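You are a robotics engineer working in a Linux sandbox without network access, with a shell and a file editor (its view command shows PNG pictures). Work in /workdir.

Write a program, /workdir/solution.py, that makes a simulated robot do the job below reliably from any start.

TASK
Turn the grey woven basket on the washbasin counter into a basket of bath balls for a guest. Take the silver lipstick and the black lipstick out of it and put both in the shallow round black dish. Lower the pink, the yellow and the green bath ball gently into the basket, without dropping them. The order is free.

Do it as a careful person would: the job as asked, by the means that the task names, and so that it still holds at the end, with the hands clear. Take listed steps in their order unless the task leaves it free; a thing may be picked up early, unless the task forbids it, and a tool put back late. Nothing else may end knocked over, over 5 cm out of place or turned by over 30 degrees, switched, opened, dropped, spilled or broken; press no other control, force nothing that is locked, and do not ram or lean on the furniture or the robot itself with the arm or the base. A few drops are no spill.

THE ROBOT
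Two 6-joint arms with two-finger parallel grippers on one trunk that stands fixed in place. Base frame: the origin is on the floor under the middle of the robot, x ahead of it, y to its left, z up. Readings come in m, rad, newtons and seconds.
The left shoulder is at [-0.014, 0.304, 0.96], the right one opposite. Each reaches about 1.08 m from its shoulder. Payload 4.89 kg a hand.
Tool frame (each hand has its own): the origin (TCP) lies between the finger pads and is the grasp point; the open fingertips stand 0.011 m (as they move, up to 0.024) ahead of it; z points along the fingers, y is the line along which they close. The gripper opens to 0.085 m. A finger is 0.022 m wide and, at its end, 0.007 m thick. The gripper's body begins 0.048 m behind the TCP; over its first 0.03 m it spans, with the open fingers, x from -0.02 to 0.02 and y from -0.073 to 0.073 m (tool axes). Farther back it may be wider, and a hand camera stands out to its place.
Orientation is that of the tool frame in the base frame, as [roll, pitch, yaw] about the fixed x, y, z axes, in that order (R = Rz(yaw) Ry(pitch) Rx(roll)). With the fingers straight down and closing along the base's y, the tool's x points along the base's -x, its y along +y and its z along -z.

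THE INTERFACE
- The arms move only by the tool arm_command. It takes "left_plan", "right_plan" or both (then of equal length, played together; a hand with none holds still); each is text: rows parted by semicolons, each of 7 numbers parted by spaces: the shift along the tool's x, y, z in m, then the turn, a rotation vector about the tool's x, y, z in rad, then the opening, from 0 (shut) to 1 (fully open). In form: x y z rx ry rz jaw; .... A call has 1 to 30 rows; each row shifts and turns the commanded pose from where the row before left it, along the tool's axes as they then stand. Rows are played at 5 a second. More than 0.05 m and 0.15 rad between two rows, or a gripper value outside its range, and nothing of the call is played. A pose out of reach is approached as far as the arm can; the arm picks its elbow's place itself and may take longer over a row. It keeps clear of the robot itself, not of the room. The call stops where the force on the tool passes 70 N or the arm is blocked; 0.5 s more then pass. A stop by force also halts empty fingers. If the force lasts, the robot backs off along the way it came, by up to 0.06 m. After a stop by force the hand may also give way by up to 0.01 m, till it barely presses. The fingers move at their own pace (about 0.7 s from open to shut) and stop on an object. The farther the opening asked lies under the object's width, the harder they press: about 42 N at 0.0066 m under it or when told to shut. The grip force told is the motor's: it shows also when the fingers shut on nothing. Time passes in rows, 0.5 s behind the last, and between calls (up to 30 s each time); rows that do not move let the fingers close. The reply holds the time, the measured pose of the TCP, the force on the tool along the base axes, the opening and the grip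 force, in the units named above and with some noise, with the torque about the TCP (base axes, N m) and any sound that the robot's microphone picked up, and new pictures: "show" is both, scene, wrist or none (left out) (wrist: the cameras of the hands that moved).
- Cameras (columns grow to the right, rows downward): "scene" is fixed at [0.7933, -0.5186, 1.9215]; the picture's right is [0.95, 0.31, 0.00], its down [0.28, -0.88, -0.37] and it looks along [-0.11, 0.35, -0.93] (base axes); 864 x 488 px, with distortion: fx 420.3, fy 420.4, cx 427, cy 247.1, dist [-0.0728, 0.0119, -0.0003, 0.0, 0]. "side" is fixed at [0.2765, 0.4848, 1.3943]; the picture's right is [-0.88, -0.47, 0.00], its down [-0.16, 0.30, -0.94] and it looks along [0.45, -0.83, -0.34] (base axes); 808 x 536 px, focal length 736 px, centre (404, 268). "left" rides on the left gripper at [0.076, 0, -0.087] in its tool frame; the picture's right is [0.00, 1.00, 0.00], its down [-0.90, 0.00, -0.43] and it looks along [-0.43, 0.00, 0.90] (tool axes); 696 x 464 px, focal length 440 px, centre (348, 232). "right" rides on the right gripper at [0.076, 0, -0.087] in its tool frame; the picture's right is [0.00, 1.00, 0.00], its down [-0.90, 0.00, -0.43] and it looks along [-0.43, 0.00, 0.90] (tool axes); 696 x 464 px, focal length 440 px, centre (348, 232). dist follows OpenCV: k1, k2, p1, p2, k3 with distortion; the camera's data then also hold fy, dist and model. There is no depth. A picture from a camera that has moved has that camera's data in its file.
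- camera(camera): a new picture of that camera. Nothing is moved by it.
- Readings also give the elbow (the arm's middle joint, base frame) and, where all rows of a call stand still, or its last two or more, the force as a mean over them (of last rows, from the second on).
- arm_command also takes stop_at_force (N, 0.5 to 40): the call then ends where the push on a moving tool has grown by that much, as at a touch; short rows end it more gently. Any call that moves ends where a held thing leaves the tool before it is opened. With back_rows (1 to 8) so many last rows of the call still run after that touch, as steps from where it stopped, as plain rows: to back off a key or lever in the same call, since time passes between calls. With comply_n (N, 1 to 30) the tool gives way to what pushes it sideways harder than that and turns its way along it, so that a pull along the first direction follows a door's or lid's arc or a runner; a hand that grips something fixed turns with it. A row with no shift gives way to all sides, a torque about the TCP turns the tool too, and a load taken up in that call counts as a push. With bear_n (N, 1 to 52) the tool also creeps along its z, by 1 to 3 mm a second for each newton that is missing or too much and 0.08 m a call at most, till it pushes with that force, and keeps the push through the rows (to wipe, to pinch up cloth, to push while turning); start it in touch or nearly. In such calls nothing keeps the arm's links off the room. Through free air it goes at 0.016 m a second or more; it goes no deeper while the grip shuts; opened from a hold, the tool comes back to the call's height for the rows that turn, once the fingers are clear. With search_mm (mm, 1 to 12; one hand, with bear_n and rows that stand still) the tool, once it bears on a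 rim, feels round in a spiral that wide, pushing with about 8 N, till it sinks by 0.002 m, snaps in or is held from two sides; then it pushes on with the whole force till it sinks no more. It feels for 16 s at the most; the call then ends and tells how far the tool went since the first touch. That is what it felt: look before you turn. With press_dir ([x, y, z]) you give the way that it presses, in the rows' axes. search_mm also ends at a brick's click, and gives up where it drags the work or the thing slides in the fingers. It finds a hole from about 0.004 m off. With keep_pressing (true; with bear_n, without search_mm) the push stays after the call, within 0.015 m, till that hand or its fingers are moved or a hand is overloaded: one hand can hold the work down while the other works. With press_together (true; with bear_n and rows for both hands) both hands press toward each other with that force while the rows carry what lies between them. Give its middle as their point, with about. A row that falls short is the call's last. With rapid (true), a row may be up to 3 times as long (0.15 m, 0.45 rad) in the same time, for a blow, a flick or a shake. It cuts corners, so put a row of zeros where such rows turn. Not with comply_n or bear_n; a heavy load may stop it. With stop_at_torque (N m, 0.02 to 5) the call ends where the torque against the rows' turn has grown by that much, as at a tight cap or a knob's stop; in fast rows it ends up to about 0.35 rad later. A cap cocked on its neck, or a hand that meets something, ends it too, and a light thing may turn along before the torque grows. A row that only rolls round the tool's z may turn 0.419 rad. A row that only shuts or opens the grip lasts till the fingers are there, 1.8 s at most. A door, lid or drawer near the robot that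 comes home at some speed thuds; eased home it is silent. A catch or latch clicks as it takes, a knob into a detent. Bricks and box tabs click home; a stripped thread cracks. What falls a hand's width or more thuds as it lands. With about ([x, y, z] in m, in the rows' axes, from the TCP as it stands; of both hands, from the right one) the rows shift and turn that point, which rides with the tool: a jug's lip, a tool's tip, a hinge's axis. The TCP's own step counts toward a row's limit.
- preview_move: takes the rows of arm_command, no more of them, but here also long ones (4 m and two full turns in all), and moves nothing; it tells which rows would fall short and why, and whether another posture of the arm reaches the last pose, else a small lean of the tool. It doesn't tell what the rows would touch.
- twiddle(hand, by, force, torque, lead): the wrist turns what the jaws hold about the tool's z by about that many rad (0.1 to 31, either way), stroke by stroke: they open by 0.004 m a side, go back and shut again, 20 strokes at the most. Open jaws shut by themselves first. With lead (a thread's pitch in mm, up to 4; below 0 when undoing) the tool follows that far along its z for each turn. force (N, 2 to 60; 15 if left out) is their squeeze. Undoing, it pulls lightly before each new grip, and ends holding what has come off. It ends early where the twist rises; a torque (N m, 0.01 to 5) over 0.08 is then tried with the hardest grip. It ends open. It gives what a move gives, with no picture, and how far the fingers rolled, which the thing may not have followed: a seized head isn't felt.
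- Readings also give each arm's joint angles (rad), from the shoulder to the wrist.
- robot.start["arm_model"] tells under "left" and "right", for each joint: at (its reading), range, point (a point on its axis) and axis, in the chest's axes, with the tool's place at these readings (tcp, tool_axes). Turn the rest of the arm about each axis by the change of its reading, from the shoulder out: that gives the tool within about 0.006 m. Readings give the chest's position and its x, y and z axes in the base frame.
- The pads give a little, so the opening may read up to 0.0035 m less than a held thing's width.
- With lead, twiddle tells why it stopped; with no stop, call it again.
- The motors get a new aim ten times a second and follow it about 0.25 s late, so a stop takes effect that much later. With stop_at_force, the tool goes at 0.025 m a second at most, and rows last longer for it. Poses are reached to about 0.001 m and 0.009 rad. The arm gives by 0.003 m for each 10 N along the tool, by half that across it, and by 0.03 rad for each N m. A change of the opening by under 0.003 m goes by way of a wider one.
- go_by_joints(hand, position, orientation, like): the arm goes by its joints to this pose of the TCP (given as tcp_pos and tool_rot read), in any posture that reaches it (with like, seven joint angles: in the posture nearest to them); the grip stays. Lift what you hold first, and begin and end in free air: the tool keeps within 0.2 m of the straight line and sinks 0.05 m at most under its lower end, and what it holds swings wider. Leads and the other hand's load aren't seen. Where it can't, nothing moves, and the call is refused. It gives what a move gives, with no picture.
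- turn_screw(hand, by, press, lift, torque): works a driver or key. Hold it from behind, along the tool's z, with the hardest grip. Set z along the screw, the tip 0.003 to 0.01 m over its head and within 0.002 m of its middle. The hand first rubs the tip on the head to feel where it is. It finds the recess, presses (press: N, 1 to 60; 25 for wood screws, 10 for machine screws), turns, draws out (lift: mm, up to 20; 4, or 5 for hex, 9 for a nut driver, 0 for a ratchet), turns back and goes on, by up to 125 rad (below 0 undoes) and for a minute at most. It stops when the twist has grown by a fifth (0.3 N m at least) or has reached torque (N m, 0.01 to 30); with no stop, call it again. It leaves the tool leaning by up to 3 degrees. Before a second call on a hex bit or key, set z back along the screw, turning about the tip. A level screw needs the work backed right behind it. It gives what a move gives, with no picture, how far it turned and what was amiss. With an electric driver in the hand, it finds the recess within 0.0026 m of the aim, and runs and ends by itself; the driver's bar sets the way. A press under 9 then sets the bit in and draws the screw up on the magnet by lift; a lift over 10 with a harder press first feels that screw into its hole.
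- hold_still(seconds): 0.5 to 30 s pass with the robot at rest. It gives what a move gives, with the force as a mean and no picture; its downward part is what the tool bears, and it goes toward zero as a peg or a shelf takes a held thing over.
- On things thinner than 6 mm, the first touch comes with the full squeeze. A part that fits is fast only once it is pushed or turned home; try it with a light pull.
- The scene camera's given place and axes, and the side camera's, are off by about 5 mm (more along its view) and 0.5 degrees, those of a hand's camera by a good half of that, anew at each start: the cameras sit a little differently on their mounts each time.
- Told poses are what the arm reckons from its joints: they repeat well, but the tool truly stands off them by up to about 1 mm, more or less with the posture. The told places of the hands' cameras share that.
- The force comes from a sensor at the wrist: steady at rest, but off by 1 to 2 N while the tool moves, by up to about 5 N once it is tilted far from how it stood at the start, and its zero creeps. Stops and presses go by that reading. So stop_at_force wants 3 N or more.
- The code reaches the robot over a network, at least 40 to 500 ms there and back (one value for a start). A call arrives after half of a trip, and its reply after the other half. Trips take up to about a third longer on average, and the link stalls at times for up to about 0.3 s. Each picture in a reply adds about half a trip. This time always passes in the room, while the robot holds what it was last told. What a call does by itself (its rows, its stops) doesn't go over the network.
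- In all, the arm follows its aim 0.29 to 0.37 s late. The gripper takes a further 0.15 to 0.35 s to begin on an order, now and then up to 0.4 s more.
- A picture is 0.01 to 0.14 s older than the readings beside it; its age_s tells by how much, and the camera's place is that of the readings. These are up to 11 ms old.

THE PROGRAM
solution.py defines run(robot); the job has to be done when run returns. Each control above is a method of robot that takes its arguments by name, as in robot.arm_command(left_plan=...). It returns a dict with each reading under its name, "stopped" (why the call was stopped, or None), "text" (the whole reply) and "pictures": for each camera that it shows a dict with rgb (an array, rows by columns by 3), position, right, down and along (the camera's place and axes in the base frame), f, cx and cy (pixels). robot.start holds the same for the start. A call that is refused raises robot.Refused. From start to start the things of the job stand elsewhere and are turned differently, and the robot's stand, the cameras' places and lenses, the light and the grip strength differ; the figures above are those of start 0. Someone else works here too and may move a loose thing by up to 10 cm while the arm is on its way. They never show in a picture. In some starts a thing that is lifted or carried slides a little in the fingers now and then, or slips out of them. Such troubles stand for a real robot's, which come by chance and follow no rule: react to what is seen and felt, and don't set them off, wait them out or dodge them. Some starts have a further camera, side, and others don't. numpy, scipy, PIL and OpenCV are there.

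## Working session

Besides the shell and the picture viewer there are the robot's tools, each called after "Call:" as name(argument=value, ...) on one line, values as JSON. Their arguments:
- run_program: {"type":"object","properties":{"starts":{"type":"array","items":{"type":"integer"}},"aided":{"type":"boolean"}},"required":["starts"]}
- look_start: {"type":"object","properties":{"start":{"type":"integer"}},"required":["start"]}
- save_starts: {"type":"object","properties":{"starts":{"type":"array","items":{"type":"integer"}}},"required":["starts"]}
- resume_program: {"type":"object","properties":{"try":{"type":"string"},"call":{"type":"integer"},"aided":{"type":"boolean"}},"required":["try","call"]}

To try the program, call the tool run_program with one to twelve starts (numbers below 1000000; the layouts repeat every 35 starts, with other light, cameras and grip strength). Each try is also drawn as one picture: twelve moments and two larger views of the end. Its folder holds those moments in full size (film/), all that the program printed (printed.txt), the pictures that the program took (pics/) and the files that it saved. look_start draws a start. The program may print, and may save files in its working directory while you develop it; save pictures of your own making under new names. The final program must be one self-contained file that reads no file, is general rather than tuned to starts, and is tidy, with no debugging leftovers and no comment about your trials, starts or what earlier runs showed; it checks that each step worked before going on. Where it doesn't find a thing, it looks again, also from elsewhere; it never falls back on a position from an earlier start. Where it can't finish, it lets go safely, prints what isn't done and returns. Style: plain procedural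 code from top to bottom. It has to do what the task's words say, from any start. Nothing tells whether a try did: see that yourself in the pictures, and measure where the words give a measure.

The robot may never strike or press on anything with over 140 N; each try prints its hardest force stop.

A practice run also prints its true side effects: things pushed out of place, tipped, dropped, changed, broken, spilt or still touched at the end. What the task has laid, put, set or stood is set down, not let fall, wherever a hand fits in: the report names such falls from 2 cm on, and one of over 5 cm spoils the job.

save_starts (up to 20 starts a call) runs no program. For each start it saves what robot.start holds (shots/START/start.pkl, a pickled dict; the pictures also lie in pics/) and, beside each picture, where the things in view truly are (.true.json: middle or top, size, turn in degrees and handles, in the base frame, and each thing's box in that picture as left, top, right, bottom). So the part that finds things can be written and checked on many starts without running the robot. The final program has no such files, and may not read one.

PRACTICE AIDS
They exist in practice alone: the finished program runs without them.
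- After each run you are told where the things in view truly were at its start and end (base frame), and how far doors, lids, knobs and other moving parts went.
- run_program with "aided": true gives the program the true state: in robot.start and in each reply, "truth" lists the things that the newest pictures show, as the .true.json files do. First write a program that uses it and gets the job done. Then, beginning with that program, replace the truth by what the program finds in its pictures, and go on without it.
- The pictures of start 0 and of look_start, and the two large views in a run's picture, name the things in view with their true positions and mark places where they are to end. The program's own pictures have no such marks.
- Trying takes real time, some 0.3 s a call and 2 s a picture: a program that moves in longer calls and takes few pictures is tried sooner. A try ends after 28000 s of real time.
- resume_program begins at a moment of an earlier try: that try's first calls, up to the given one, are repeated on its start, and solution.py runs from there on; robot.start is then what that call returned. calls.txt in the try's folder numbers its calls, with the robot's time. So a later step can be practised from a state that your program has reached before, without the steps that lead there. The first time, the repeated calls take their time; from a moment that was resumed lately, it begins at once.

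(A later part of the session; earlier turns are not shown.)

```bash
cd /workdir; ls; wc -l src/*; cat build.sh; cat src/a_head.py
```

```text
build.sh
dbg1.py
ex1.py
ex2.py
ex3.py
ex4.py
ex5.py
exlib.py
fake.py
fake_sol.py
feas.py
hv.py
ov.py
pics
runs
shots
solution.py
src
start0
t_ik.py
tl.py
v
  102 src/a_head.py
  307 src/c_robot.py
  260 src/d_plan.py
  221 src/e_task.py
   56 src/z_aided.py
   39 src/z_log.py
    3 src/z_table.py
  988 total
#!/bin/bash
# build.sh final | log | aided
cd /workdir/src
case "$1" in
 aided) cat a_head.py c_robot.py d_plan.py e_task.py z_table.py z_aided.py z_log.py;;
 log) cat a_head.py b_vision.py c_robot.py d_plan.py e_task.py z_log.py;;
 *) cat a_head.py b_vision.py c_robot.py d_plan.py e_task.py;;
esac > ../${2:-solution.py}
"""Empty the basket of its two lipsticks into the dish, then lower the three bath balls into it.

The counter is found in the fixed camera's picture and the loose things with a hand camera. Each
grasp, set-down and path is chosen by a search that keeps hand and arm clear of the room, and each
is looked at again just before it is made and checked afterwards. Lengths are in m, angles in rad.
"""
from functools import lru_cache
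from types import SimpleNamespace

import cv2
import numpy as np
from scipy.optimize import least_squares, minimize
from scipy.sparse.csgraph import dijkstra
from scipy.spatial.transform import Rotation

UP = np.array([0.0, 0.0, 1.0])

# The furniture, in the counter's own frame: the origin is its back corner at the side wall,
# u points toward the mirror, v toward the side wall, and heights count from its top.
COUNTER_Z = 0.85
COUNTER_SIZE = (0.52, 0.98)
BASIN_MIDDLE, BASIN_RADII, BASIN_RIM = (-0.255, -0.492), (0.238, 0.270), 0.02
KEEP_OUT = np.array([
    [[0.0, -2.0, -1.0], [1.0, 2.0, 2.0]],         # mirror wall
    [[-0.36, 0.0, -1.0], [1.0, 2.0, 2.0]],        # side wall
    [[-1.2, -2.0, -1.0], [1.0, -0.96, 2.0]],      # far wall
    [[-0.555, 0.0, -1.0], [0.0, 2.0, 0.235]],     # shelf
    [[-0.48, -0.01, 0.22], [0.0, 2.0, 0.45]],     # what stands on the shelf
    [[-0.88, 0.10, 0.48], [0.0, 2.0, 2.0]],       # water heater
    [[-0.09, -0.33, 0.0], [0.0, 0.0, 0.195]],     # toiletries along the mirror
    [[-0.21, -0.53, 0.0], [0.0, -0.45, 0.13]],    # tap
], np.float32)

# The things of the job.
BASKET_INNER = np.array([0.0595, 0.0495])         # half length and half width
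BASKET_WALL, BASKET_HEIGHT = 0.003, 0.088
FLOOR_Z, RIM_Z = COUNTER_Z + 0.004, COUNTER_Z + BASKET_HEIGHT
DISH_RADIUS, DISH_HEIGHT, POST_RADIUS, POST_HEIGHT = 0.054, 0.022, 0.004, 0.125
BALL_RADIUS, BALL_MIDDLE = 0.025, 0.022           # a ball stands on a small flat
STICK_RADIUS, STICK_LENGTH = 0.0105, 0.072
DISH_FLOOR_Z = COUNTER_Z + 0.005
COLOURS = ("pink", "yellow", "green")
SPOTS = (np.arange(-17, 18) * 0.002, np.arange(-12, 13) * 0.002)      # places for a ball along and across the basket
SURVEY_POINTS = [(-0.30, -0.13, 0.42), (-0.42, -0.13, 0.30), (-0.16, -0.15, 0.32), (-0.28, -0.45, 0.42)]

# The hand.
FULL_OPENING = 0.085
CAMERA_PLACE = np.array([0.076, 0.0, -0.087])
STICK_OPENING, BALL_OPENING, RELEASE_OPENING = 0.028, 0.062, 0.054
BALL_GRIP = 0.004                                 # how far the fingertips reach past a ball's middle
EMPTY_HOVER, BALL_HOVER, STICK_HOVER = RIM_Z + 0.045, RIM_Z + 0.065, RIM_Z + 0.09
LIFT_STEP = 0.00025                               # heights over the basket's floor are tabulated in these steps
ROOM_MARGIN, ARM_MARGIN, PATH_MARGIN = 0.008, 0.012, 0.008


class Setback(Exception):
    """A step did not work out; the job looks again and goes on from what it sees."""


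def unit(v):
    return v / np.linalg.norm(v, axis=-1, keepdims=True)


def at_height(xy, z):
    xy = np.asarray(xy, float)[..., :2]
    return np.concatenate([xy, np.broadcast_to(np.asarray(z, float)[..., None], xy.shape[:-1] + (1,))], -1)


def apart(a, b):
    """Distance as seen from above."""
    return np.linalg.norm(np.asarray(a)[..., :2] - np.asarray(b)[..., :2], axis=-1)


def to_local(frame, points):
    """Base x and y in the axes of a frame (x, y, turn)."""
    c, s = float(np.cos(frame[2])), float(np.sin(frame[2]))
    x, y = points[..., 0] - float(frame[0]), points[..., 1] - float(frame[1])
    return np.stack([c * x + s * y, c * y - s * x], -1)


def to_base(frame, points):
    c, s = np.cos(frame[2]), np.sin(frame[2])
    points = np.asarray(points, float)
    x, y = points[..., 0], points[..., 1]
    return np.stack([frame[0] + c * x - s * y, frame[1] + s * x + c * y], -1)


def combinations(*values):
    return np.stack(np.meshgrid(*values, indexing="ij"), -1).reshape(-1, len(values))


def ring(count):
    angles = np.arange(count) * 2 * np.pi / count
    return np.stack([np.cos(angles), np.sin(angles)], -1)


def in_basket(job, point):
    return bool(np.all(np.abs(to_local(job.basket, point)) < BASKET_INNER))


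def in_dish(job, point):
    return bool(apart(point, job.dish) < DISH_RADIUS - 0.008)
```

```bash
cd /workdir; cat src/c_robot.py src/d_plan.py
```

```text
# ---------------------------------------------------------------- the robot's shape and reach

def finger_joint(width):
    """Sideways place and height behind the TCP of the joint that carries a finger."""
    side = width / 2 + 0.0075
    return side, 0.0775 - np.sqrt(0.0575 ** 2 - (side - 0.0132) ** 2)


def tip_ahead(width):
    return 0.0445 - finger_joint(width)[1]


@lru_cache(maxsize=None)
def finger_points(width):
    """Points along the outer edges of both fingers and their links, in the tool frame."""
    side, joint = finger_joint(width)
    swing = np.arcsin(0.037 / 0.0575) - np.arcsin((side - 0.0132) / 0.0575)
    crank = (0.0371 + 0.0315 * np.cos(swing) + 0.0038 * np.sin(swing),
             0.0835 - 0.0315 * np.sin(swing) + 0.0038 * np.cos(swing))
    pad, tip = width / 2, -tip_ahead(width)
    outer = [(0.011, pad, tip), (0.011, pad + 0.0065, tip), (0.011, pad + 0.0125, tip + 0.006),
             (0.011, pad + 0.0125, tip + 0.037), (0.0135, pad + 0.0145, tip + 0.039),
             (0.0135, side + 0.021, joint + 0.001), (0.0135, side + 0.0242, joint + 0.0055), (0.0135, *crank)]
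    inner = [(0.0195, side + 0.0055, joint - 0.004), (0.0195, 0.019, 0.074)]
    back = [(0.0, y, h) for _, y, h in outer[1:4]]
    points = []
    for line, spacing in ((outer, 0.0035), (back, 0.006), (inner, 0.012)):
        for a, b in zip(line, line[1:]):
            count = int(np.linalg.norm(np.subtract(a, b)) / spacing) + 1
            points.extend(np.linspace(a, b, count, endpoint=False))
        points.append(line[-1])
    return np.unique(np.concatenate([np.array(points) * (sx, sy, -1) for sx in (1, -1) for sy in (1, -1)]), axis=0)


def hand_spheres(width):
    """The whole hand as rows of x, y, z and radius in the tool frame."""
    fingers = finger_points(round(width, 4))
    body = [(0, y, -h, r) for y, h, r in ((0, 0.066, 0.02), (0.022, 0.08, 0.023), (-0.022, 0.08, 0.023))]
    body += [(0, 0, -h, 0.041) for h in (0.115, 0.14, 0.165)]
    body += [(-0.042, y, -h, 0.019) for y in (-0.008, 0.008) for h in (0.092, 0.112)]
    body += [(0.08, 0, -0.1, 0.024), (0.05, 0, -0.115, 0.012)]
    return np.vstack([np.c_[fingers, np.zeros(len(fingers))], body])


def read_arm(start, hand):
    """Link lengths from the arm's model. The left arm is handled as the mirror image of a right one."""
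    model = start["arm_model"][hand]
    point, axis = np.array(model["point"]), np.array(model["axis"])
    mirror = np.array([1.0, 1.0 if hand == "right" else -1.0, 1.0])
    offsets = (point - point[0]) @ axis[1] * mirror[1]
    return SimpleNamespace(
        mirror=mirror, base=(point[0] + start["chest position"]) * mirror,
        upper_offset=offsets[1], fore_offset=offsets[3], wrist_offset=offsets[5],
        upper=np.linalg.norm(np.cross(point[3] - point[1], axis[1])), fore=np.linalg.norm(point[4] - point[3]),
        wrist=abs((point[6] - point[5]) @ axis[5]), tool=abs((model["tcp"] - point[5]) @ axis[6]),
        limits=np.array(model["range"])[[0, 1, 3, 4, 5, 6]])


def wrist_axes(arm, places, pointing):
    """For mirrored tool places and directions: wrist centre, arm heading, arm plane's normal, wrist link."""
    centre = places - arm.tool * pointing
    away = centre - arm.base
    heading = np.arctan2(away[:, 1], away[:, 0]) - np.arcsin(np.minimum(arm.wrist_offset / apart(centre, arm.base), 1))
    normal = np.stack([-np.sin(heading), np.cos(heading), 0 * heading], -1)
    return centre, heading, normal, unit(np.cross(pointing, normal))


def posture(arm, places, turns):
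    """Joint angles, whether they are usable, and the arm as spheres, for many tool poses."""
    pointing, across = turns[:, :, 2] * arm.mirror, turns[:, :, 0] * arm.mirror
    centre, heading, normal, link = wrist_axes(arm, places * arm.mirror, pointing)
    ahead = np.cross(normal, UP)
    wrist = centre - arm.wrist * link
    out, up = np.sum((wrist - arm.base) * ahead, -1), wrist[:, 2] - arm.base[2]
    bend = np.arccos(np.clip((out ** 2 + up ** 2 - arm.upper ** 2 - arm.fore ** 2) / (2 * arm.upper * arm.fore), -1, 1))
    lift = np.arctan2(out, up) - np.arctan2(arm.fore * np.sin(bend), arm.upper + arm.fore * np.cos(bend))
    dip = np.arctan2(-link[:, 2], np.sum(link * ahead, -1))
    swing = np.arccos(np.clip(np.sum(pointing * normal, -1), -1, 1))
    roll = np.arctan2(np.sum(across * np.cross(link, pointing), -1), -np.sum(across * link, -1))
    joints = np.stack([heading, lift, bend, lift + bend - dip, swing, roll], -1)
    usable = np.all((joints > arm.limits[:, 0] + 0.12) & (joints < arm.limits[:, 1] - 0.12), -1)
    usable &= (bend > 0.25) & (np.sin(swing) > 0.4)
    upper = arm.upper * (np.sin(lift)[:, None] * ahead + np.cos(lift)[:, None] * UP)
    shoulder, elbow = arm.base + arm.upper_offset * normal, arm.base + upper + arm.fore_offset * normal
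    fore_end = wrist + (arm.fore_offset - arm.wrist_offset) * normal
    links = [(shoulder, shoulder + upper, 0.064, 6), (shoulder + upper, elbow, 0.064, 3),
             (elbow, fore_end, 0.044, 10), (fore_end - 0.02 * normal, wrist, 0.042, 5),
             (wrist - 0.02 * link, centre, 0.042, 4), (centre - 0.02 * pointing, centre + 0.05 * pointing, 0.042, 3)]
    spheres = np.concatenate([np.linspace(a, b, count, axis=1) for a, b, _, count in links], 1) * arm.mirror
    radii = np.concatenate([[radius] * count for _, _, radius, count in links])
    return joints, usable, spheres, radii


def rolled(arm, places, pointing, roll):
    """Tool orientations from the fingers' direction and the angle of the last joint."""
    mirrored = pointing * arm.mirror
    link = wrist_axes(arm, places * arm.mirror, mirrored)[3]
    across = (np.sin(roll)[:, None] * np.cross(link, mirrored) - np.cos(roll)[:, None] * link) * arm.mirror
    return np.stack([across, np.cross(pointing, across), pointing], -1)


def hand_turns(angles):
    """Fingers-down orientations for rows of heading of the tool's x, lean about its x and lean about its y."""
    return Rotation.from_euler("ZXY", np.asarray(angles) + (0, np.pi, 0)).as_matrix()


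def placed(places, turns, points):
    """Tool frame points in the base frame for many poses."""
    return (places[:, None] + points @ turns.transpose(0, 2, 1)).astype(np.float32)


# ---------------------------------------------------------------- clearances

def box_gap(points, low, high):
    return np.linalg.norm(np.maximum(np.maximum(low - points, points - high), 0), axis=-1)


def upright_gap(sideways, above):
    """Distance to an upright body, from the distances to its outline and over its top."""
    return np.hypot(np.maximum(sideways, 0), np.maximum(above, 0)) + np.minimum(np.maximum(sideways, above), 0)


def rod_gap(points, a, b):
    along = np.clip((points - a) @ (b - a) / np.sum((b - a) ** 2), 0, 1)
    return np.linalg.norm(points - a - along[..., None] * (b - a), axis=-1)


def room_gap(job, points):
    local = np.concatenate([to_local(job.counter, points), points[..., 2:] - COUNTER_Z], -1)
    return np.min([box_gap(local, low, high) for low, high in KEEP_OUT], 0)


def thing_gap(job, points, skip):
    """Distance to the counter top and to what stands on it, apart from the thing to skip."""
    height = points[..., 2] - COUNTER_Z
    local = to_local(job.counter, points)
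    basin = (np.linalg.norm((local - BASIN_MIDDLE) / BASIN_RADII, axis=-1) - 1) * min(BASIN_RADII)
    gaps = [upright_gap(-COUNTER_SIZE[0] - local[..., 0], height), upright_gap(basin, height - BASIN_RIM)]
    if job.basket is not None and skip is not job.basket:
        beyond = np.max(np.abs(to_local(job.basket, points)) - BASKET_INNER - BASKET_WALL / 2, -1)
        gaps += [upright_gap(np.abs(beyond) - BASKET_WALL / 2, height - BASKET_HEIGHT),
                 upright_gap(beyond, points[..., 2] - FLOOR_Z)]
    if job.dish is not None:
        gaps.append(upright_gap(np.abs(apart(points, job.dish) - DISH_RADIUS) - 0.003, height - DISH_HEIGHT))
        gaps += [upright_gap(apart(points, post) - POST_RADIUS - 0.008, height - POST_HEIGHT - 0.005)
                 for post in job.posts]
    gaps += [np.linalg.norm(points - ball, axis=-1) - BALL_RADIUS for ball in job.balls.values()
             if ball is not skip and not (skip is job.basket and in_basket(job, ball))]
    for stick in job.sticks:
        if stick is not skip:
            inset = unit(stick[1] - stick[0]) * 0.007
            gaps.append(rod_gap(points, stick[0] + inset, stick[1] - inset) - STICK_RADIUS - 0.001)
    return np.min(gaps, 0)


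def clearance(job, hand, places, turns, width, skip=None, load=()):
    """For many poses: slack toward the room and the other arm (below 0 where unusable), and gap to the things."""
    slack, gap = np.full(len(places), -1.0), np.full(len(places), -1.0)
    _, usable, spheres, radii = posture(job.arms[hand], places, turns)
    body = np.vstack([hand_spheres(width), *load])
    own = hand_spheres(width)
    coarse = own[(own[:, 3] > 0) | (np.arange(len(own)) % 3 == 0)]
    other = job.resting[hand]
    for rows in np.array_split(np.flatnonzero(usable), usable.sum() // 500 + 1):
        arm = spheres[rows].astype(np.float32)
        between = np.linalg.norm(arm[:, ::2, None] - other[:, :3], axis=-1) - radii[::2, None] - other[:, 3]
        slack[rows] = np.minimum(np.min(room_gap(job, arm) - radii, 1) - ARM_MARGIN, between.min((1, 2)) - 0.04)
        rows, arm = rows[slack[rows] > -0.02], arm[slack[rows] > -0.02]
        room = room_gap(job, placed(places[rows], turns[rows], coarse[:, :3])) - coarse[:, 3]
        slack[rows] = np.minimum(slack[rows], room.min(1) - ROOM_MARGIN)
        slack[rows] = np.minimum(slack[rows], np.min(thing_gap(job, arm[:, 9:], skip) - radii[9:], 1) - ARM_MARGIN)
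        rows = rows[slack[rows] > -0.02]
        gap[rows] = np.min(thing_gap(job, placed(places[rows], turns[rows], body[:, :3]), skip) - body[:, 3], 1)
    return slack, gap


def strain(job, hand, places, turns, slack):
    """Cost of poses for being near the room, near the end of reach, or far round from the present wrist angle."""
    arm = job.arms[hand]
    joints = posture(arm, places, turns)[0]
    now = posture(arm, *(part[None] for part in job.aim[hand]))[0][0]
    cost = 40 * np.maximum(0.02 - slack, 0) + 1.5 * np.maximum(0.6 - joints[:, 2], 0)
    cost += 0.08 * np.abs(joints[:, 5] - now[5]) + 0.5 * (hand != job.hand)
    cost += 0.4 * (np.einsum("nij,ij->n", turns, job.aim[hand][1]) < 2.997)
    return np.where(slack >= 0, cost, np.inf)


def rate(job, hand, places, turns, width, hover, wanted, skip=None, load=()):
    """Cost of working at poses that are reached straight down from the hover height; wanted is a roomy gap."""
    cost = np.full(len(places), np.inf)
    slack, gap = clearance(job, hand, places, turns, width, skip, load)
    rows = np.flatnonzero((slack >= 0) & (gap > -0.0005))
    above = clearance(job, hand, at_height(places[rows], hover), turns[rows], width, skip, load)[0]
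    cost[rows] = strain(job, hand, places[rows], turns[rows], np.minimum(slack[rows], above))
    return cost + 4 * np.maximum(1 - gap / wanted, 0) ** 2


# ---------------------------------------------------------------- moving

def measured_pose(reading, hand):
    turn = Rotation.from_euler("xyz", reading[hand + "_tool_rot"]).as_matrix()
    return np.array(reading[hand + "_tcp_pos"], float), turn


def straight(arm, a, b, step, turn_step):
    """Poses along the straight way from pose a to pose b, with the last joint turning evenly."""
    rolls = posture(arm, np.array([a[0], b[0]]), np.array([a[1], b[1]]))[0][:, 5]
    fine = np.linspace(0, 1, 9)
    for _ in range(2):
        places = a[0] + fine[:, None] * (b[0] - a[0])
        pointing = unit(a[1][:, 2] + fine[:, None] * (b[1][:, 2] - a[1][:, 2]))
        turns = rolled(arm, places, pointing, rolls[0] + fine * (rolls[1] - rolls[0]))
        sweep = Rotation.from_matrix(turns[:-1].transpose(0, 2, 1) @ turns[1:]).magnitude().max() * (len(fine) - 1)
        fine = np.linspace(0, 1, int(max(np.linalg.norm(b[0] - a[0]) / step, sweep / turn_step)) + 2)
    return places, turns


def command(job, hand, rows, **options):
    jaw = np.clip(job.width[hand] / FULL_OPENING, 0, 1)
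    plan = "; ".join(" ".join("%.5f" % value for value in (*row, jaw)) for row in rows)
    job.reading = job.robot.arm_command(**{hand + "_plan": plan}, **options)
    return job.reading["stopped"]


def move(job, place, turn=None, step=0.04, touch=None):
    """Move the working hand straight to a pose. With touch (N), stop at contact; tells if it stopped.

    Rows count from the commanded pose, which is not told: it is tracked, and drawn toward the readings.
    """
    hand = job.hand
    start = job.aim[hand]
    goal = (place, start[1] if turn is None else turn)
    places, turns = straight(job.arms[hand], start, goal, step, 0.12)
    back = turns[:-1].transpose(0, 2, 1)
    rows = np.c_[np.einsum("nij,nj->ni", back, np.diff(places, axis=0)), Rotation.from_matrix(back @ turns[1:]).as_rotvec()]
    options = {"stop_at_force": touch} if touch else {}
    for first in range(0, len(rows), 30):
        stopped = command(job, hand, rows[first:first + 30], **options)
        reached = measured_pose(job.reading, hand)
        if stopped or np.linalg.norm(reached[0] - places[min(first + 30, len(rows))]) > 0.006:
            job.aim[hand] = reached
            if not touch:
                raise Setback("a move ended early: %s" % (stopped or "the hand fell short"))
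            return True
    job.aim[hand] = ((goal[0] + reached[0]) / 2, Rotation.from_matrix([goal[1], reached[1]]).mean().as_matrix())
    return False


def set_opening(job, width):
    """Open or shut the working hand and return the width that it then reads."""
    job.width[job.hand] = width
    command(job, job.hand, [[0] * 6] * 2)
    return job.reading[job.hand + "_opening"]


def travel(job, place, turn):
    """Take the working hand to a pose in free air, by way of other poses where the straight way isn't clear."""
    hand, arm = job.hand, job.arms[job.hand]
    width = job.reading[hand + "_opening"] if job.load else job.width[hand]
    load = job.load.spheres if job.load else ()
    ends = np.array([job.aim[hand][0], place]), np.array([job.aim[hand][1], turn])
    rolls = posture(arm, *ends)[0][:, 5]
    random = np.random.default_rng(0)
    share = np.r_[[0, 1] * 3, random.random(150)]
    shift = np.vstack([np.outer([0.02, 0.02, 0.05, 0.05, 0.1, 0.1], UP), random.normal((0, 0, 0.05), 0.08, (150, 3))])
    places = ends[0][0] + share[:, None] * (ends[0][1] - ends[0][0]) + shift
    pointing = ends[1][0, :, 2] + share[:, None] * (ends[1][1, :, 2] - ends[1][0, :, 2])
    pointing[6:] += random.normal(0, 0.15, (150, 3))
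    share[6:] = np.clip(share[6:] + random.normal(0, 0.4, 150), 0, 1)
    turns = rolled(arm, places, unit(pointing), rolls[0] + share * (rolls[1] - rolls[0]))
    places, turns = np.vstack([ends[0], places]), np.vstack([ends[1], turns])
    slack, gap = clearance(job, hand, places, turns, width, load=load)
< truncated lines 275-277 >
...s)[0][:, 5]
    length = np.linalg.norm(places[:, None] - places, axis=-1) + 0.03 * np.abs(rolls[:, None] - rolls) + 0.03
    clear = set()
    for _ in range(300):
        total, before = dijkstra(length, indices=0, return_predecessors=True)
        if not np.isfinite(total[1]):
            break
        route = [1]
        while route[0] != 0:
            route.insert(0, before[route[0]])
        for a, b in zip(route, route[1:]):
            if (a, b) not in clear:
                way = straight(arm, (places[a], turns[a]), (places[b], turns[b]), 0.01, 0.1)
                way_slack, way_gap = clearance(job, hand, *way, width, load=load)
                if (way_slack.min() < min(0, slack[a], slack[b]) - 0.002
                        or way_gap.min() < min(PATH_MARGIN, gap[a], gap[b]) - 0.001):
                    length[a, b] = length[b, a] = 0
                    break
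                clear.add((a, b))
        else:
            for node in route[1:]:
                move(job, places[node], turns[node], step=0.03 if job.load else 0.04)
            return
    raise Setback("no clear way for the %s hand" % hand)


def take_over(job, hand):
    """Make this the working hand; the other one first goes back to where it began."""
    if hand != job.hand:
        travel(job, *job.home[job.hand])
        job.hand = hand


# ---------------------------------------------------------------- choosing grasps and places

def choice(hand, places, turns, cost, **more):
    best = int(np.argmin(cost))
    return SimpleNamespace(hand=hand, place=places[best], turn=turns[best], cost=cost[best], entry=np.zeros(3), **more)


def cheapest(choices, what):
    best = min(choices, key=lambda option: option.cost, default=None)
    if best is None or not np.isfinite(best.cost):
        raise Setback("no clear pose to " + what)
    return best


def headings(count):
    return np.arange(count) * 2 * np.pi / count


def stick_load(stick, place, turn):
    """A lipstick as it lies in a hand that grips it at this pose."""
    ends = (stick - place) @ turn
    inset = unit(ends[1] - ends[0]) * STICK_RADIUS
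    spheres = np.c_[np.linspace(ends[0] + inset, ends[1] - inset, 6), np.full(6, STICK_RADIUS)]
    return SimpleNamespace(colour=None, source=stick, ends=ends, spheres=spheres, up=UP @ turn,
                           width=2 * STICK_RADIUS, carry=STICK_HOVER)


def ball_load(colour, ball, centre, up):
    spheres = np.r_[centre, BALL_RADIUS][None]
    return SimpleNamespace(colour=colour, source=ball, spheres=spheres, up=up, width=2 * BALL_RADIUS, carry=BALL_HOVER)


def stick_grasp(job, hand, stick, lean):
    """The best grasp of a lipstick with a given lean about the line along which the fingers close."""
    axis = unit(stick[1] - stick[0])
    if axis[2] > 0.9:
        heading, behind, aside = combinations(headings(48), [0.011, 0.008], [0, -0.004, 0.004]).T
        grip = stick[1] - behind[:, None] * axis
        cost = 150 * (0.011 - behind) + 100 * np.abs(aside)
    else:
        heading, along, aside = combinations(np.arctan2(axis[1], axis[0]) + headings(2), np.arange(-2, 3) * 0.01, [0]).T
        behind = np.full(len(along), 0.007 - 0.011 * abs(np.sin(lean)))
        grip = stick.mean(0) + along[:, None] * axis
        cost = 60 * np.abs(along)
    turns = hand_turns(np.c_[heading, 0 * heading, np.full(len(heading), lean)])
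    places = grip - aside[:, None] * turns[:, :, 0] - (tip_ahead(2 * STICK_RADIUS) - behind)[:, None] * turns[:, :, 2]
    cost += 2 * abs(lean) + rate(job, hand, places, turns, STICK_OPENING, STICK_HOVER, 0.005, skip=stick)
    return choice(hand, places, turns, cost, thing=stick, hover=EMPTY_HOVER, opening=STICK_OPENING)


def stick_place(job, hand, load, spots, floor, spot_cost):
    """The best pose at which to set a held lipstick down on one of the spots, lying or standing as it was."""
    for post in job.posts:
        spot_cost = spot_cost + 15 * np.maximum(0.06 - apart(spots, post), 0)
    for stick in job.sticks:
        if stick is not load.source:
            spot_cost = spot_cost + 40 * np.maximum(0.04 - apart(spots, stick.mean(0)), 0)
    heading, spot = combinations(headings(36), np.arange(len(spots))).T
    spot = spot.astype(int)
    turns = (Rotation.from_euler("z", heading[:, None]) * Rotation.align_vectors([UP], [load.up])[0]).as_matrix()
    lowest = np.min(load.spheres[:, :3] @ load.up) - STICK_RADIUS
    places = at_height(spots[spot] - (turns @ load.ends.mean(0))[:, :2], floor - lowest)
    opening = STICK_OPENING + 0.002
    cost = rate(job, hand, places + 0.004 * UP, turns, opening, STICK_HOVER, 0.008, load.source, load.spheres)
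    return choice(hand, places, turns, cost + spot_cost[spot], hover=STICK_HOVER, opening=opening)


def plan_stick_place(job, hand, load):
    """In the dish if this grip allows it, else in the middle of the basket, where another grip can be taken."""
    spots = job.dish + 0.021 * ring(12)
    poses = [stick_place(job, hand, load, spots, DISH_FLOOR_Z, np.zeros(len(spots)))]
    if poses[0].cost > 4 and apart(load.source.mean(0), job.basket) > 0.022:
        spots = to_base(job.basket, combinations([-0.016, 0, 0.016], [-0.006, 0, 0.006]))
        poses.append(stick_place(job, hand, load, spots, FLOOR_Z, 5 + 30 * apart(spots, job.basket)))
    return min(poses, key=lambda pose: pose.cost)


def plan_stick(job):
    """The grasp of a lipstick that is easiest both to make and to take to the dish."""
    leans = np.radians([0, -10, 10, -18, 18, -26, 26, -32, 32, -38, 38, -44, 44, -50, 50])
    grasps = [stick_grasp(job, hand, stick, lean) for stick in sticks_to_move(job) for hand in job.arms for lean in leans]
    complete = []
    for grasp in sorted(grasps, key=lambda option: option.cost):
        if grasp.cost < min([np.inf] + [option.cost - 0.4 for option in complete]):
            grasp.load = stick_load(grasp.thing, grasp.place, grasp.turn)
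            grasp.cost += plan_stick_place(job, grasp.hand, grasp.load).cost
            complete.append(grasp)
    return cheapest(complete, "take a lipstick")


@lru_cache(maxsize=None)
def release_turns():
    """Hand orientations, in the basket's axes, among which a ball's release is chosen."""
    return hand_turns(combinations(headings(60), np.radians([-30, -24, -18, -12, -6, 0, 6, 12, 18, 24, 30]),
                                   np.radians([-36, -24, -12, 0, 12, 24, 36])))


def in_steps(lifts):
    return np.clip(np.ceil(lifts / LIFT_STEP), 0, 255).astype(np.uint8)


def wall_lifts(turns, centre):
    """How far over the floor a held ball must stay for the fingers to open, by orientation and spot."""
    points = placed(-turns @ centre, turns, finger_points(RELEASE_OPENING))
    over_rim = in_steps(RIM_Z + 0.001 - FLOOR_Z - BALL_MIDDLE - points[:, :, 2:])
    walls = []
    for axis, spots in enumerate(SPOTS):
        outside = np.abs(points[:, :, axis, None] + spots.astype(np.float32)) > BASKET_INNER[axis] - 0.001
        fits = np.abs(spots) + BALL_RADIUS < BASKET_INNER[axis] - 0.001
        walls.append(np.where(fits, np.max(outside * over_rim, 1), 255))
    return np.maximum(walls[0][:, :, None], walls[1][:, None, :])


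@lru_cache(maxsize=None)
def neighbour_lifts():
    """The lift that another ball forces, by orientation and by the offset between the two spots."""
    turns, fingers = release_turns(), finger_points(RELEASE_OPENING)
    x, y = (np.r_[spots + spots[0], spots[1:] + spots[-1]].astype(np.float32) for spots in SPOTS)
    lifts = np.tile(np.sqrt(np.maximum(0.0505 ** 2 - x[:, None] ** 2 - y ** 2, 0)), (len(turns), 1, 1))
    tips = fingers[(fingers[:, 2] > 0.012) | (np.abs(fingers[:, 2] - 0.002) < 0.002)]
    for point in placed(-turns @ held_centre(), turns, tips).transpose(1, 2, 0)[..., None, None]:
        square = (0.026 ** 2 - (point[0] + x[:, None]) ** 2) - (point[1] + y) ** 2
        np.maximum(lifts, (square > 0) * (np.sqrt(np.abs(square)) - point[2]), out=lifts)
    return in_steps(lifts)


def held_centre():
    return (tip_ahead(2 * BALL_RADIUS) - BALL_GRIP) * UP


def next_to(lifts, beside, spot):
    """The lifts once a further ball lies at a spot."""
    _, columns, rows = lifts.shape
    i, j = (int(np.argmin(np.abs(spots + value))) for spots, value in zip(SPOTS, spot))
    return np.maximum(lifts, beside[:, i:i + columns, j:j + rows])


def lift_cost(lifts):
    return (lifts * np.float32(LIFT_STEP / 0.006)) ** 2


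def release_options(job, hand, centre):
    """The hand orientations that can be used at the basket where it stands, with their lifts."""
    lifts = wall_lifts(release_turns(), centre)
    rows = np.flatnonzero(lifts.min((1, 2)) * LIFT_STEP < 0.022)
    turns = Rotation.from_euler("z", job.basket[2]).as_matrix() @ release_turns()[rows]
    options = SimpleNamespace(hand=hand, centre=centre, turns=turns, lifts=lifts[rows])
    usable = np.isfinite(rate_releases(job, options, lift_cost(options.lifts) + off_middle())[2])
    usable[0] |= not usable.any()
    options.turns, options.lifts, options.beside = turns[usable], lifts[rows[usable]], neighbour_lifts()[rows[usable]]
    return options


def off_middle():
    return (30 * np.hypot(SPOTS[0][:, None], SPOTS[1])).astype(np.float32)


def rate_releases(job, options, spot_cost, most=None):
    """For each orientation, or the most promising, at its cheapest spot: the tool's place, the lift, the cost."""
    rows = np.arange(len(spot_cost))
    i, j = np.unravel_index(spot_cost.reshape(len(rows), -1).argmin(1), spot_cost.shape[1:])
    lift, cost = options.lifts[rows, i, j] * LIFT_STEP, np.full(len(rows), np.inf)
    balls = at_height(to_base(job.basket, np.c_[SPOTS[0][i], SPOTS[1][j]]), FLOOR_Z + BALL_MIDDLE + lift)
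    places = balls - options.turns @ options.centre
    rows = np.argsort(spot_cost[rows, i, j])[:most]
    cost[rows] = spot_cost[rows, i[rows], j[rows]] + rate(
        job, options.hand, places[rows], options.turns[rows], RELEASE_OPENING, BALL_HOVER, 0.003, skip=job.basket)
    return places, lift, cost


def spot_costs(options, taken):
    """Lifts and costs for the next ball, given the spots taken; the second ball leaves room for the third."""
    lifts = options.lifts
    for spot in taken:
        lifts = next_to(lifts, options.beside, spot)
    cost = lift_cost(lifts) + off_middle() * (len(taken) == 0)
    if len(taken) == 1:
        lowest = lifts.min(0)
        after = np.full(lowest.shape, lift_cost(255))
        useful = np.argsort(lifts.min((1, 2)))[:600]
        some, beside = lifts[useful], options.beside[useful]
        for i, j in zip(*np.unravel_index(np.argsort(lowest, axis=None)[:200], lowest.shape)):
            after[i, j] = lift_cost(next_to(some, beside, (SPOTS[0][i], SPOTS[1][j])).min())
        cost += after
    return lifts, cost


def spots_taken(job, without=None):
    return [to_local(job.basket, ball) for ball in job.balls.values() if in_basket(job, ball) and ball is not without]


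def basket_place(job, hand, centre, up=None):
    """The best pose at which to let go of a ball; up, in tool axes, is the way that its top faces."""
    options = release_options(job, hand, centre)
    options.lifts, cost = spot_costs(options, spots_taken(job))
    cost += 2 * np.arccos(options.turns[:, 2] @ (-UP if up is None else up) * 0.9999)[:, None, None]
    places, lift, cost = rate_releases(job, options, cost, 150)
    pose = choice(hand, places, options.turns, cost, lift=lift[np.argmin(cost)], hover=BALL_HOVER, opening=RELEASE_OPENING)
    ball, roomy = pose.place + pose.turn @ centre, BASKET_INNER - BALL_RADIUS - 0.007
    pose.entry = at_height(to_base(job.basket, np.clip(to_local(job.basket, ball), -roomy, roomy)) - ball[:2], 0)
    return pose


def plan_ball(job):
    """The grasp of a bath ball that is easiest, leaning much as the hand will have to lean in the basket."""
    centre = held_centre()
    turns = hand_turns(combinations(headings(24), np.radians(np.arange(-24, 25, 8)), np.radians(np.arange(-36, 37, 12))))
    grasps = []
    for hand in sorted(job.arms, key=lambda name: name != job.hand):
        if any(grasp.cost < 5 for grasp in grasps):
            break
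        release = basket_place(job, hand, centre)
        tipping = 2 * np.arccos(turns[:, 2] @ release.turn[2] * 0.9999)
        for colour in balls_to_move(job) if np.isfinite(release.cost) else ():
            ball = job.balls[colour]
            places = ball - turns @ centre
            cost = tipping + rate(job, hand, places, turns, BALL_OPENING, BALL_HOVER, 0.008, skip=ball)
            cost += (apart(ball, job.aim[hand][0]) > 0.03) + 100 * max(release.lift - 0.012, 0)
            grasps.append(choice(hand, places, turns, cost, hover=EMPTY_HOVER, opening=BALL_OPENING))
            grasps[-1].load = ball_load(colour, ball, centre, grasps[-1].turn[2])
    return cheapest(grasps, "take a bath ball")


def push_pose(job, ball, goal):
    """The best way to slide a ball in the basket to a goal with a side or the back of the shut fingers."""
    way = unit(goal - ball)
    leans = np.radians(np.arange(-32, 33, 8))
    quarter, side_lean, lean, deep = combinations(np.arange(4), leans, leans[1:-1], [0.003, -0.002]).T
    facing = Rotation.from_euler("z", quarter[:, None] * np.pi / 2).as_matrix()
    turns = hand_turns(np.c_[np.full(len(lean), np.arctan2(way[1], way[0])), side_lean, lean]) @ facing
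    contact = facing[:, 0] * (BALL_RADIUS + np.array([0.011, 0.011, 0])) + np.outer(tip_ahead(0) - deep, UP)
    places = ball - np.einsum("nij,nj->ni", turns, contact) - 0.003 * way
    shift = goal - ball + 0.003 * way
    cost = 2 * np.abs(lean) + np.abs(side_lean) + (deep < 0) + 0.5 * (quarter % 2)
    for share in (0, 1):
        rows = np.isfinite(cost)
        cost[rows] += rate(job, job.hand, places[rows] + share * shift, turns[rows], 0.0, EMPTY_HOVER, 0.004, skip=ball)
    return choice(job.hand, places, turns, cost, shift=shift, hover=EMPTY_HOVER, opening=0.0)


def plan_push(job):
    """A push of a ball into a corner that lets the next balls be lowered further, or None if none is worth it."""
    if not spots_taken(job):
        return None
    options = release_options(job, job.hand, held_centre())
    present = spot_costs(options, spots_taken(job))[1].min()
    pushes = []
    for ball in job.balls.values():
        for corner in combinations([-1, 1], [-1, 1]) * (BASKET_INNER - BALL_RADIUS):
            goal, others = at_height(to_base(job.basket, corner), ball[2]), spots_taken(job, ball)
            if not in_basket(job, ball) or apart(goal, ball) < 0.004:
                continue
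            if all(rod_gap(other, to_local(job.basket, ball), corner) > 0.048 for other in others):
                forecast = spot_costs(options, others + [corner])[1].min()
                if forecast < present - 2.5:
                    pushes.append(push_pose(job, ball, goal))
                    pushes[-1].cost += forecast
    return min((push for push in pushes if np.isfinite(push.cost)), key=lambda push: push.cost, default=None)
```

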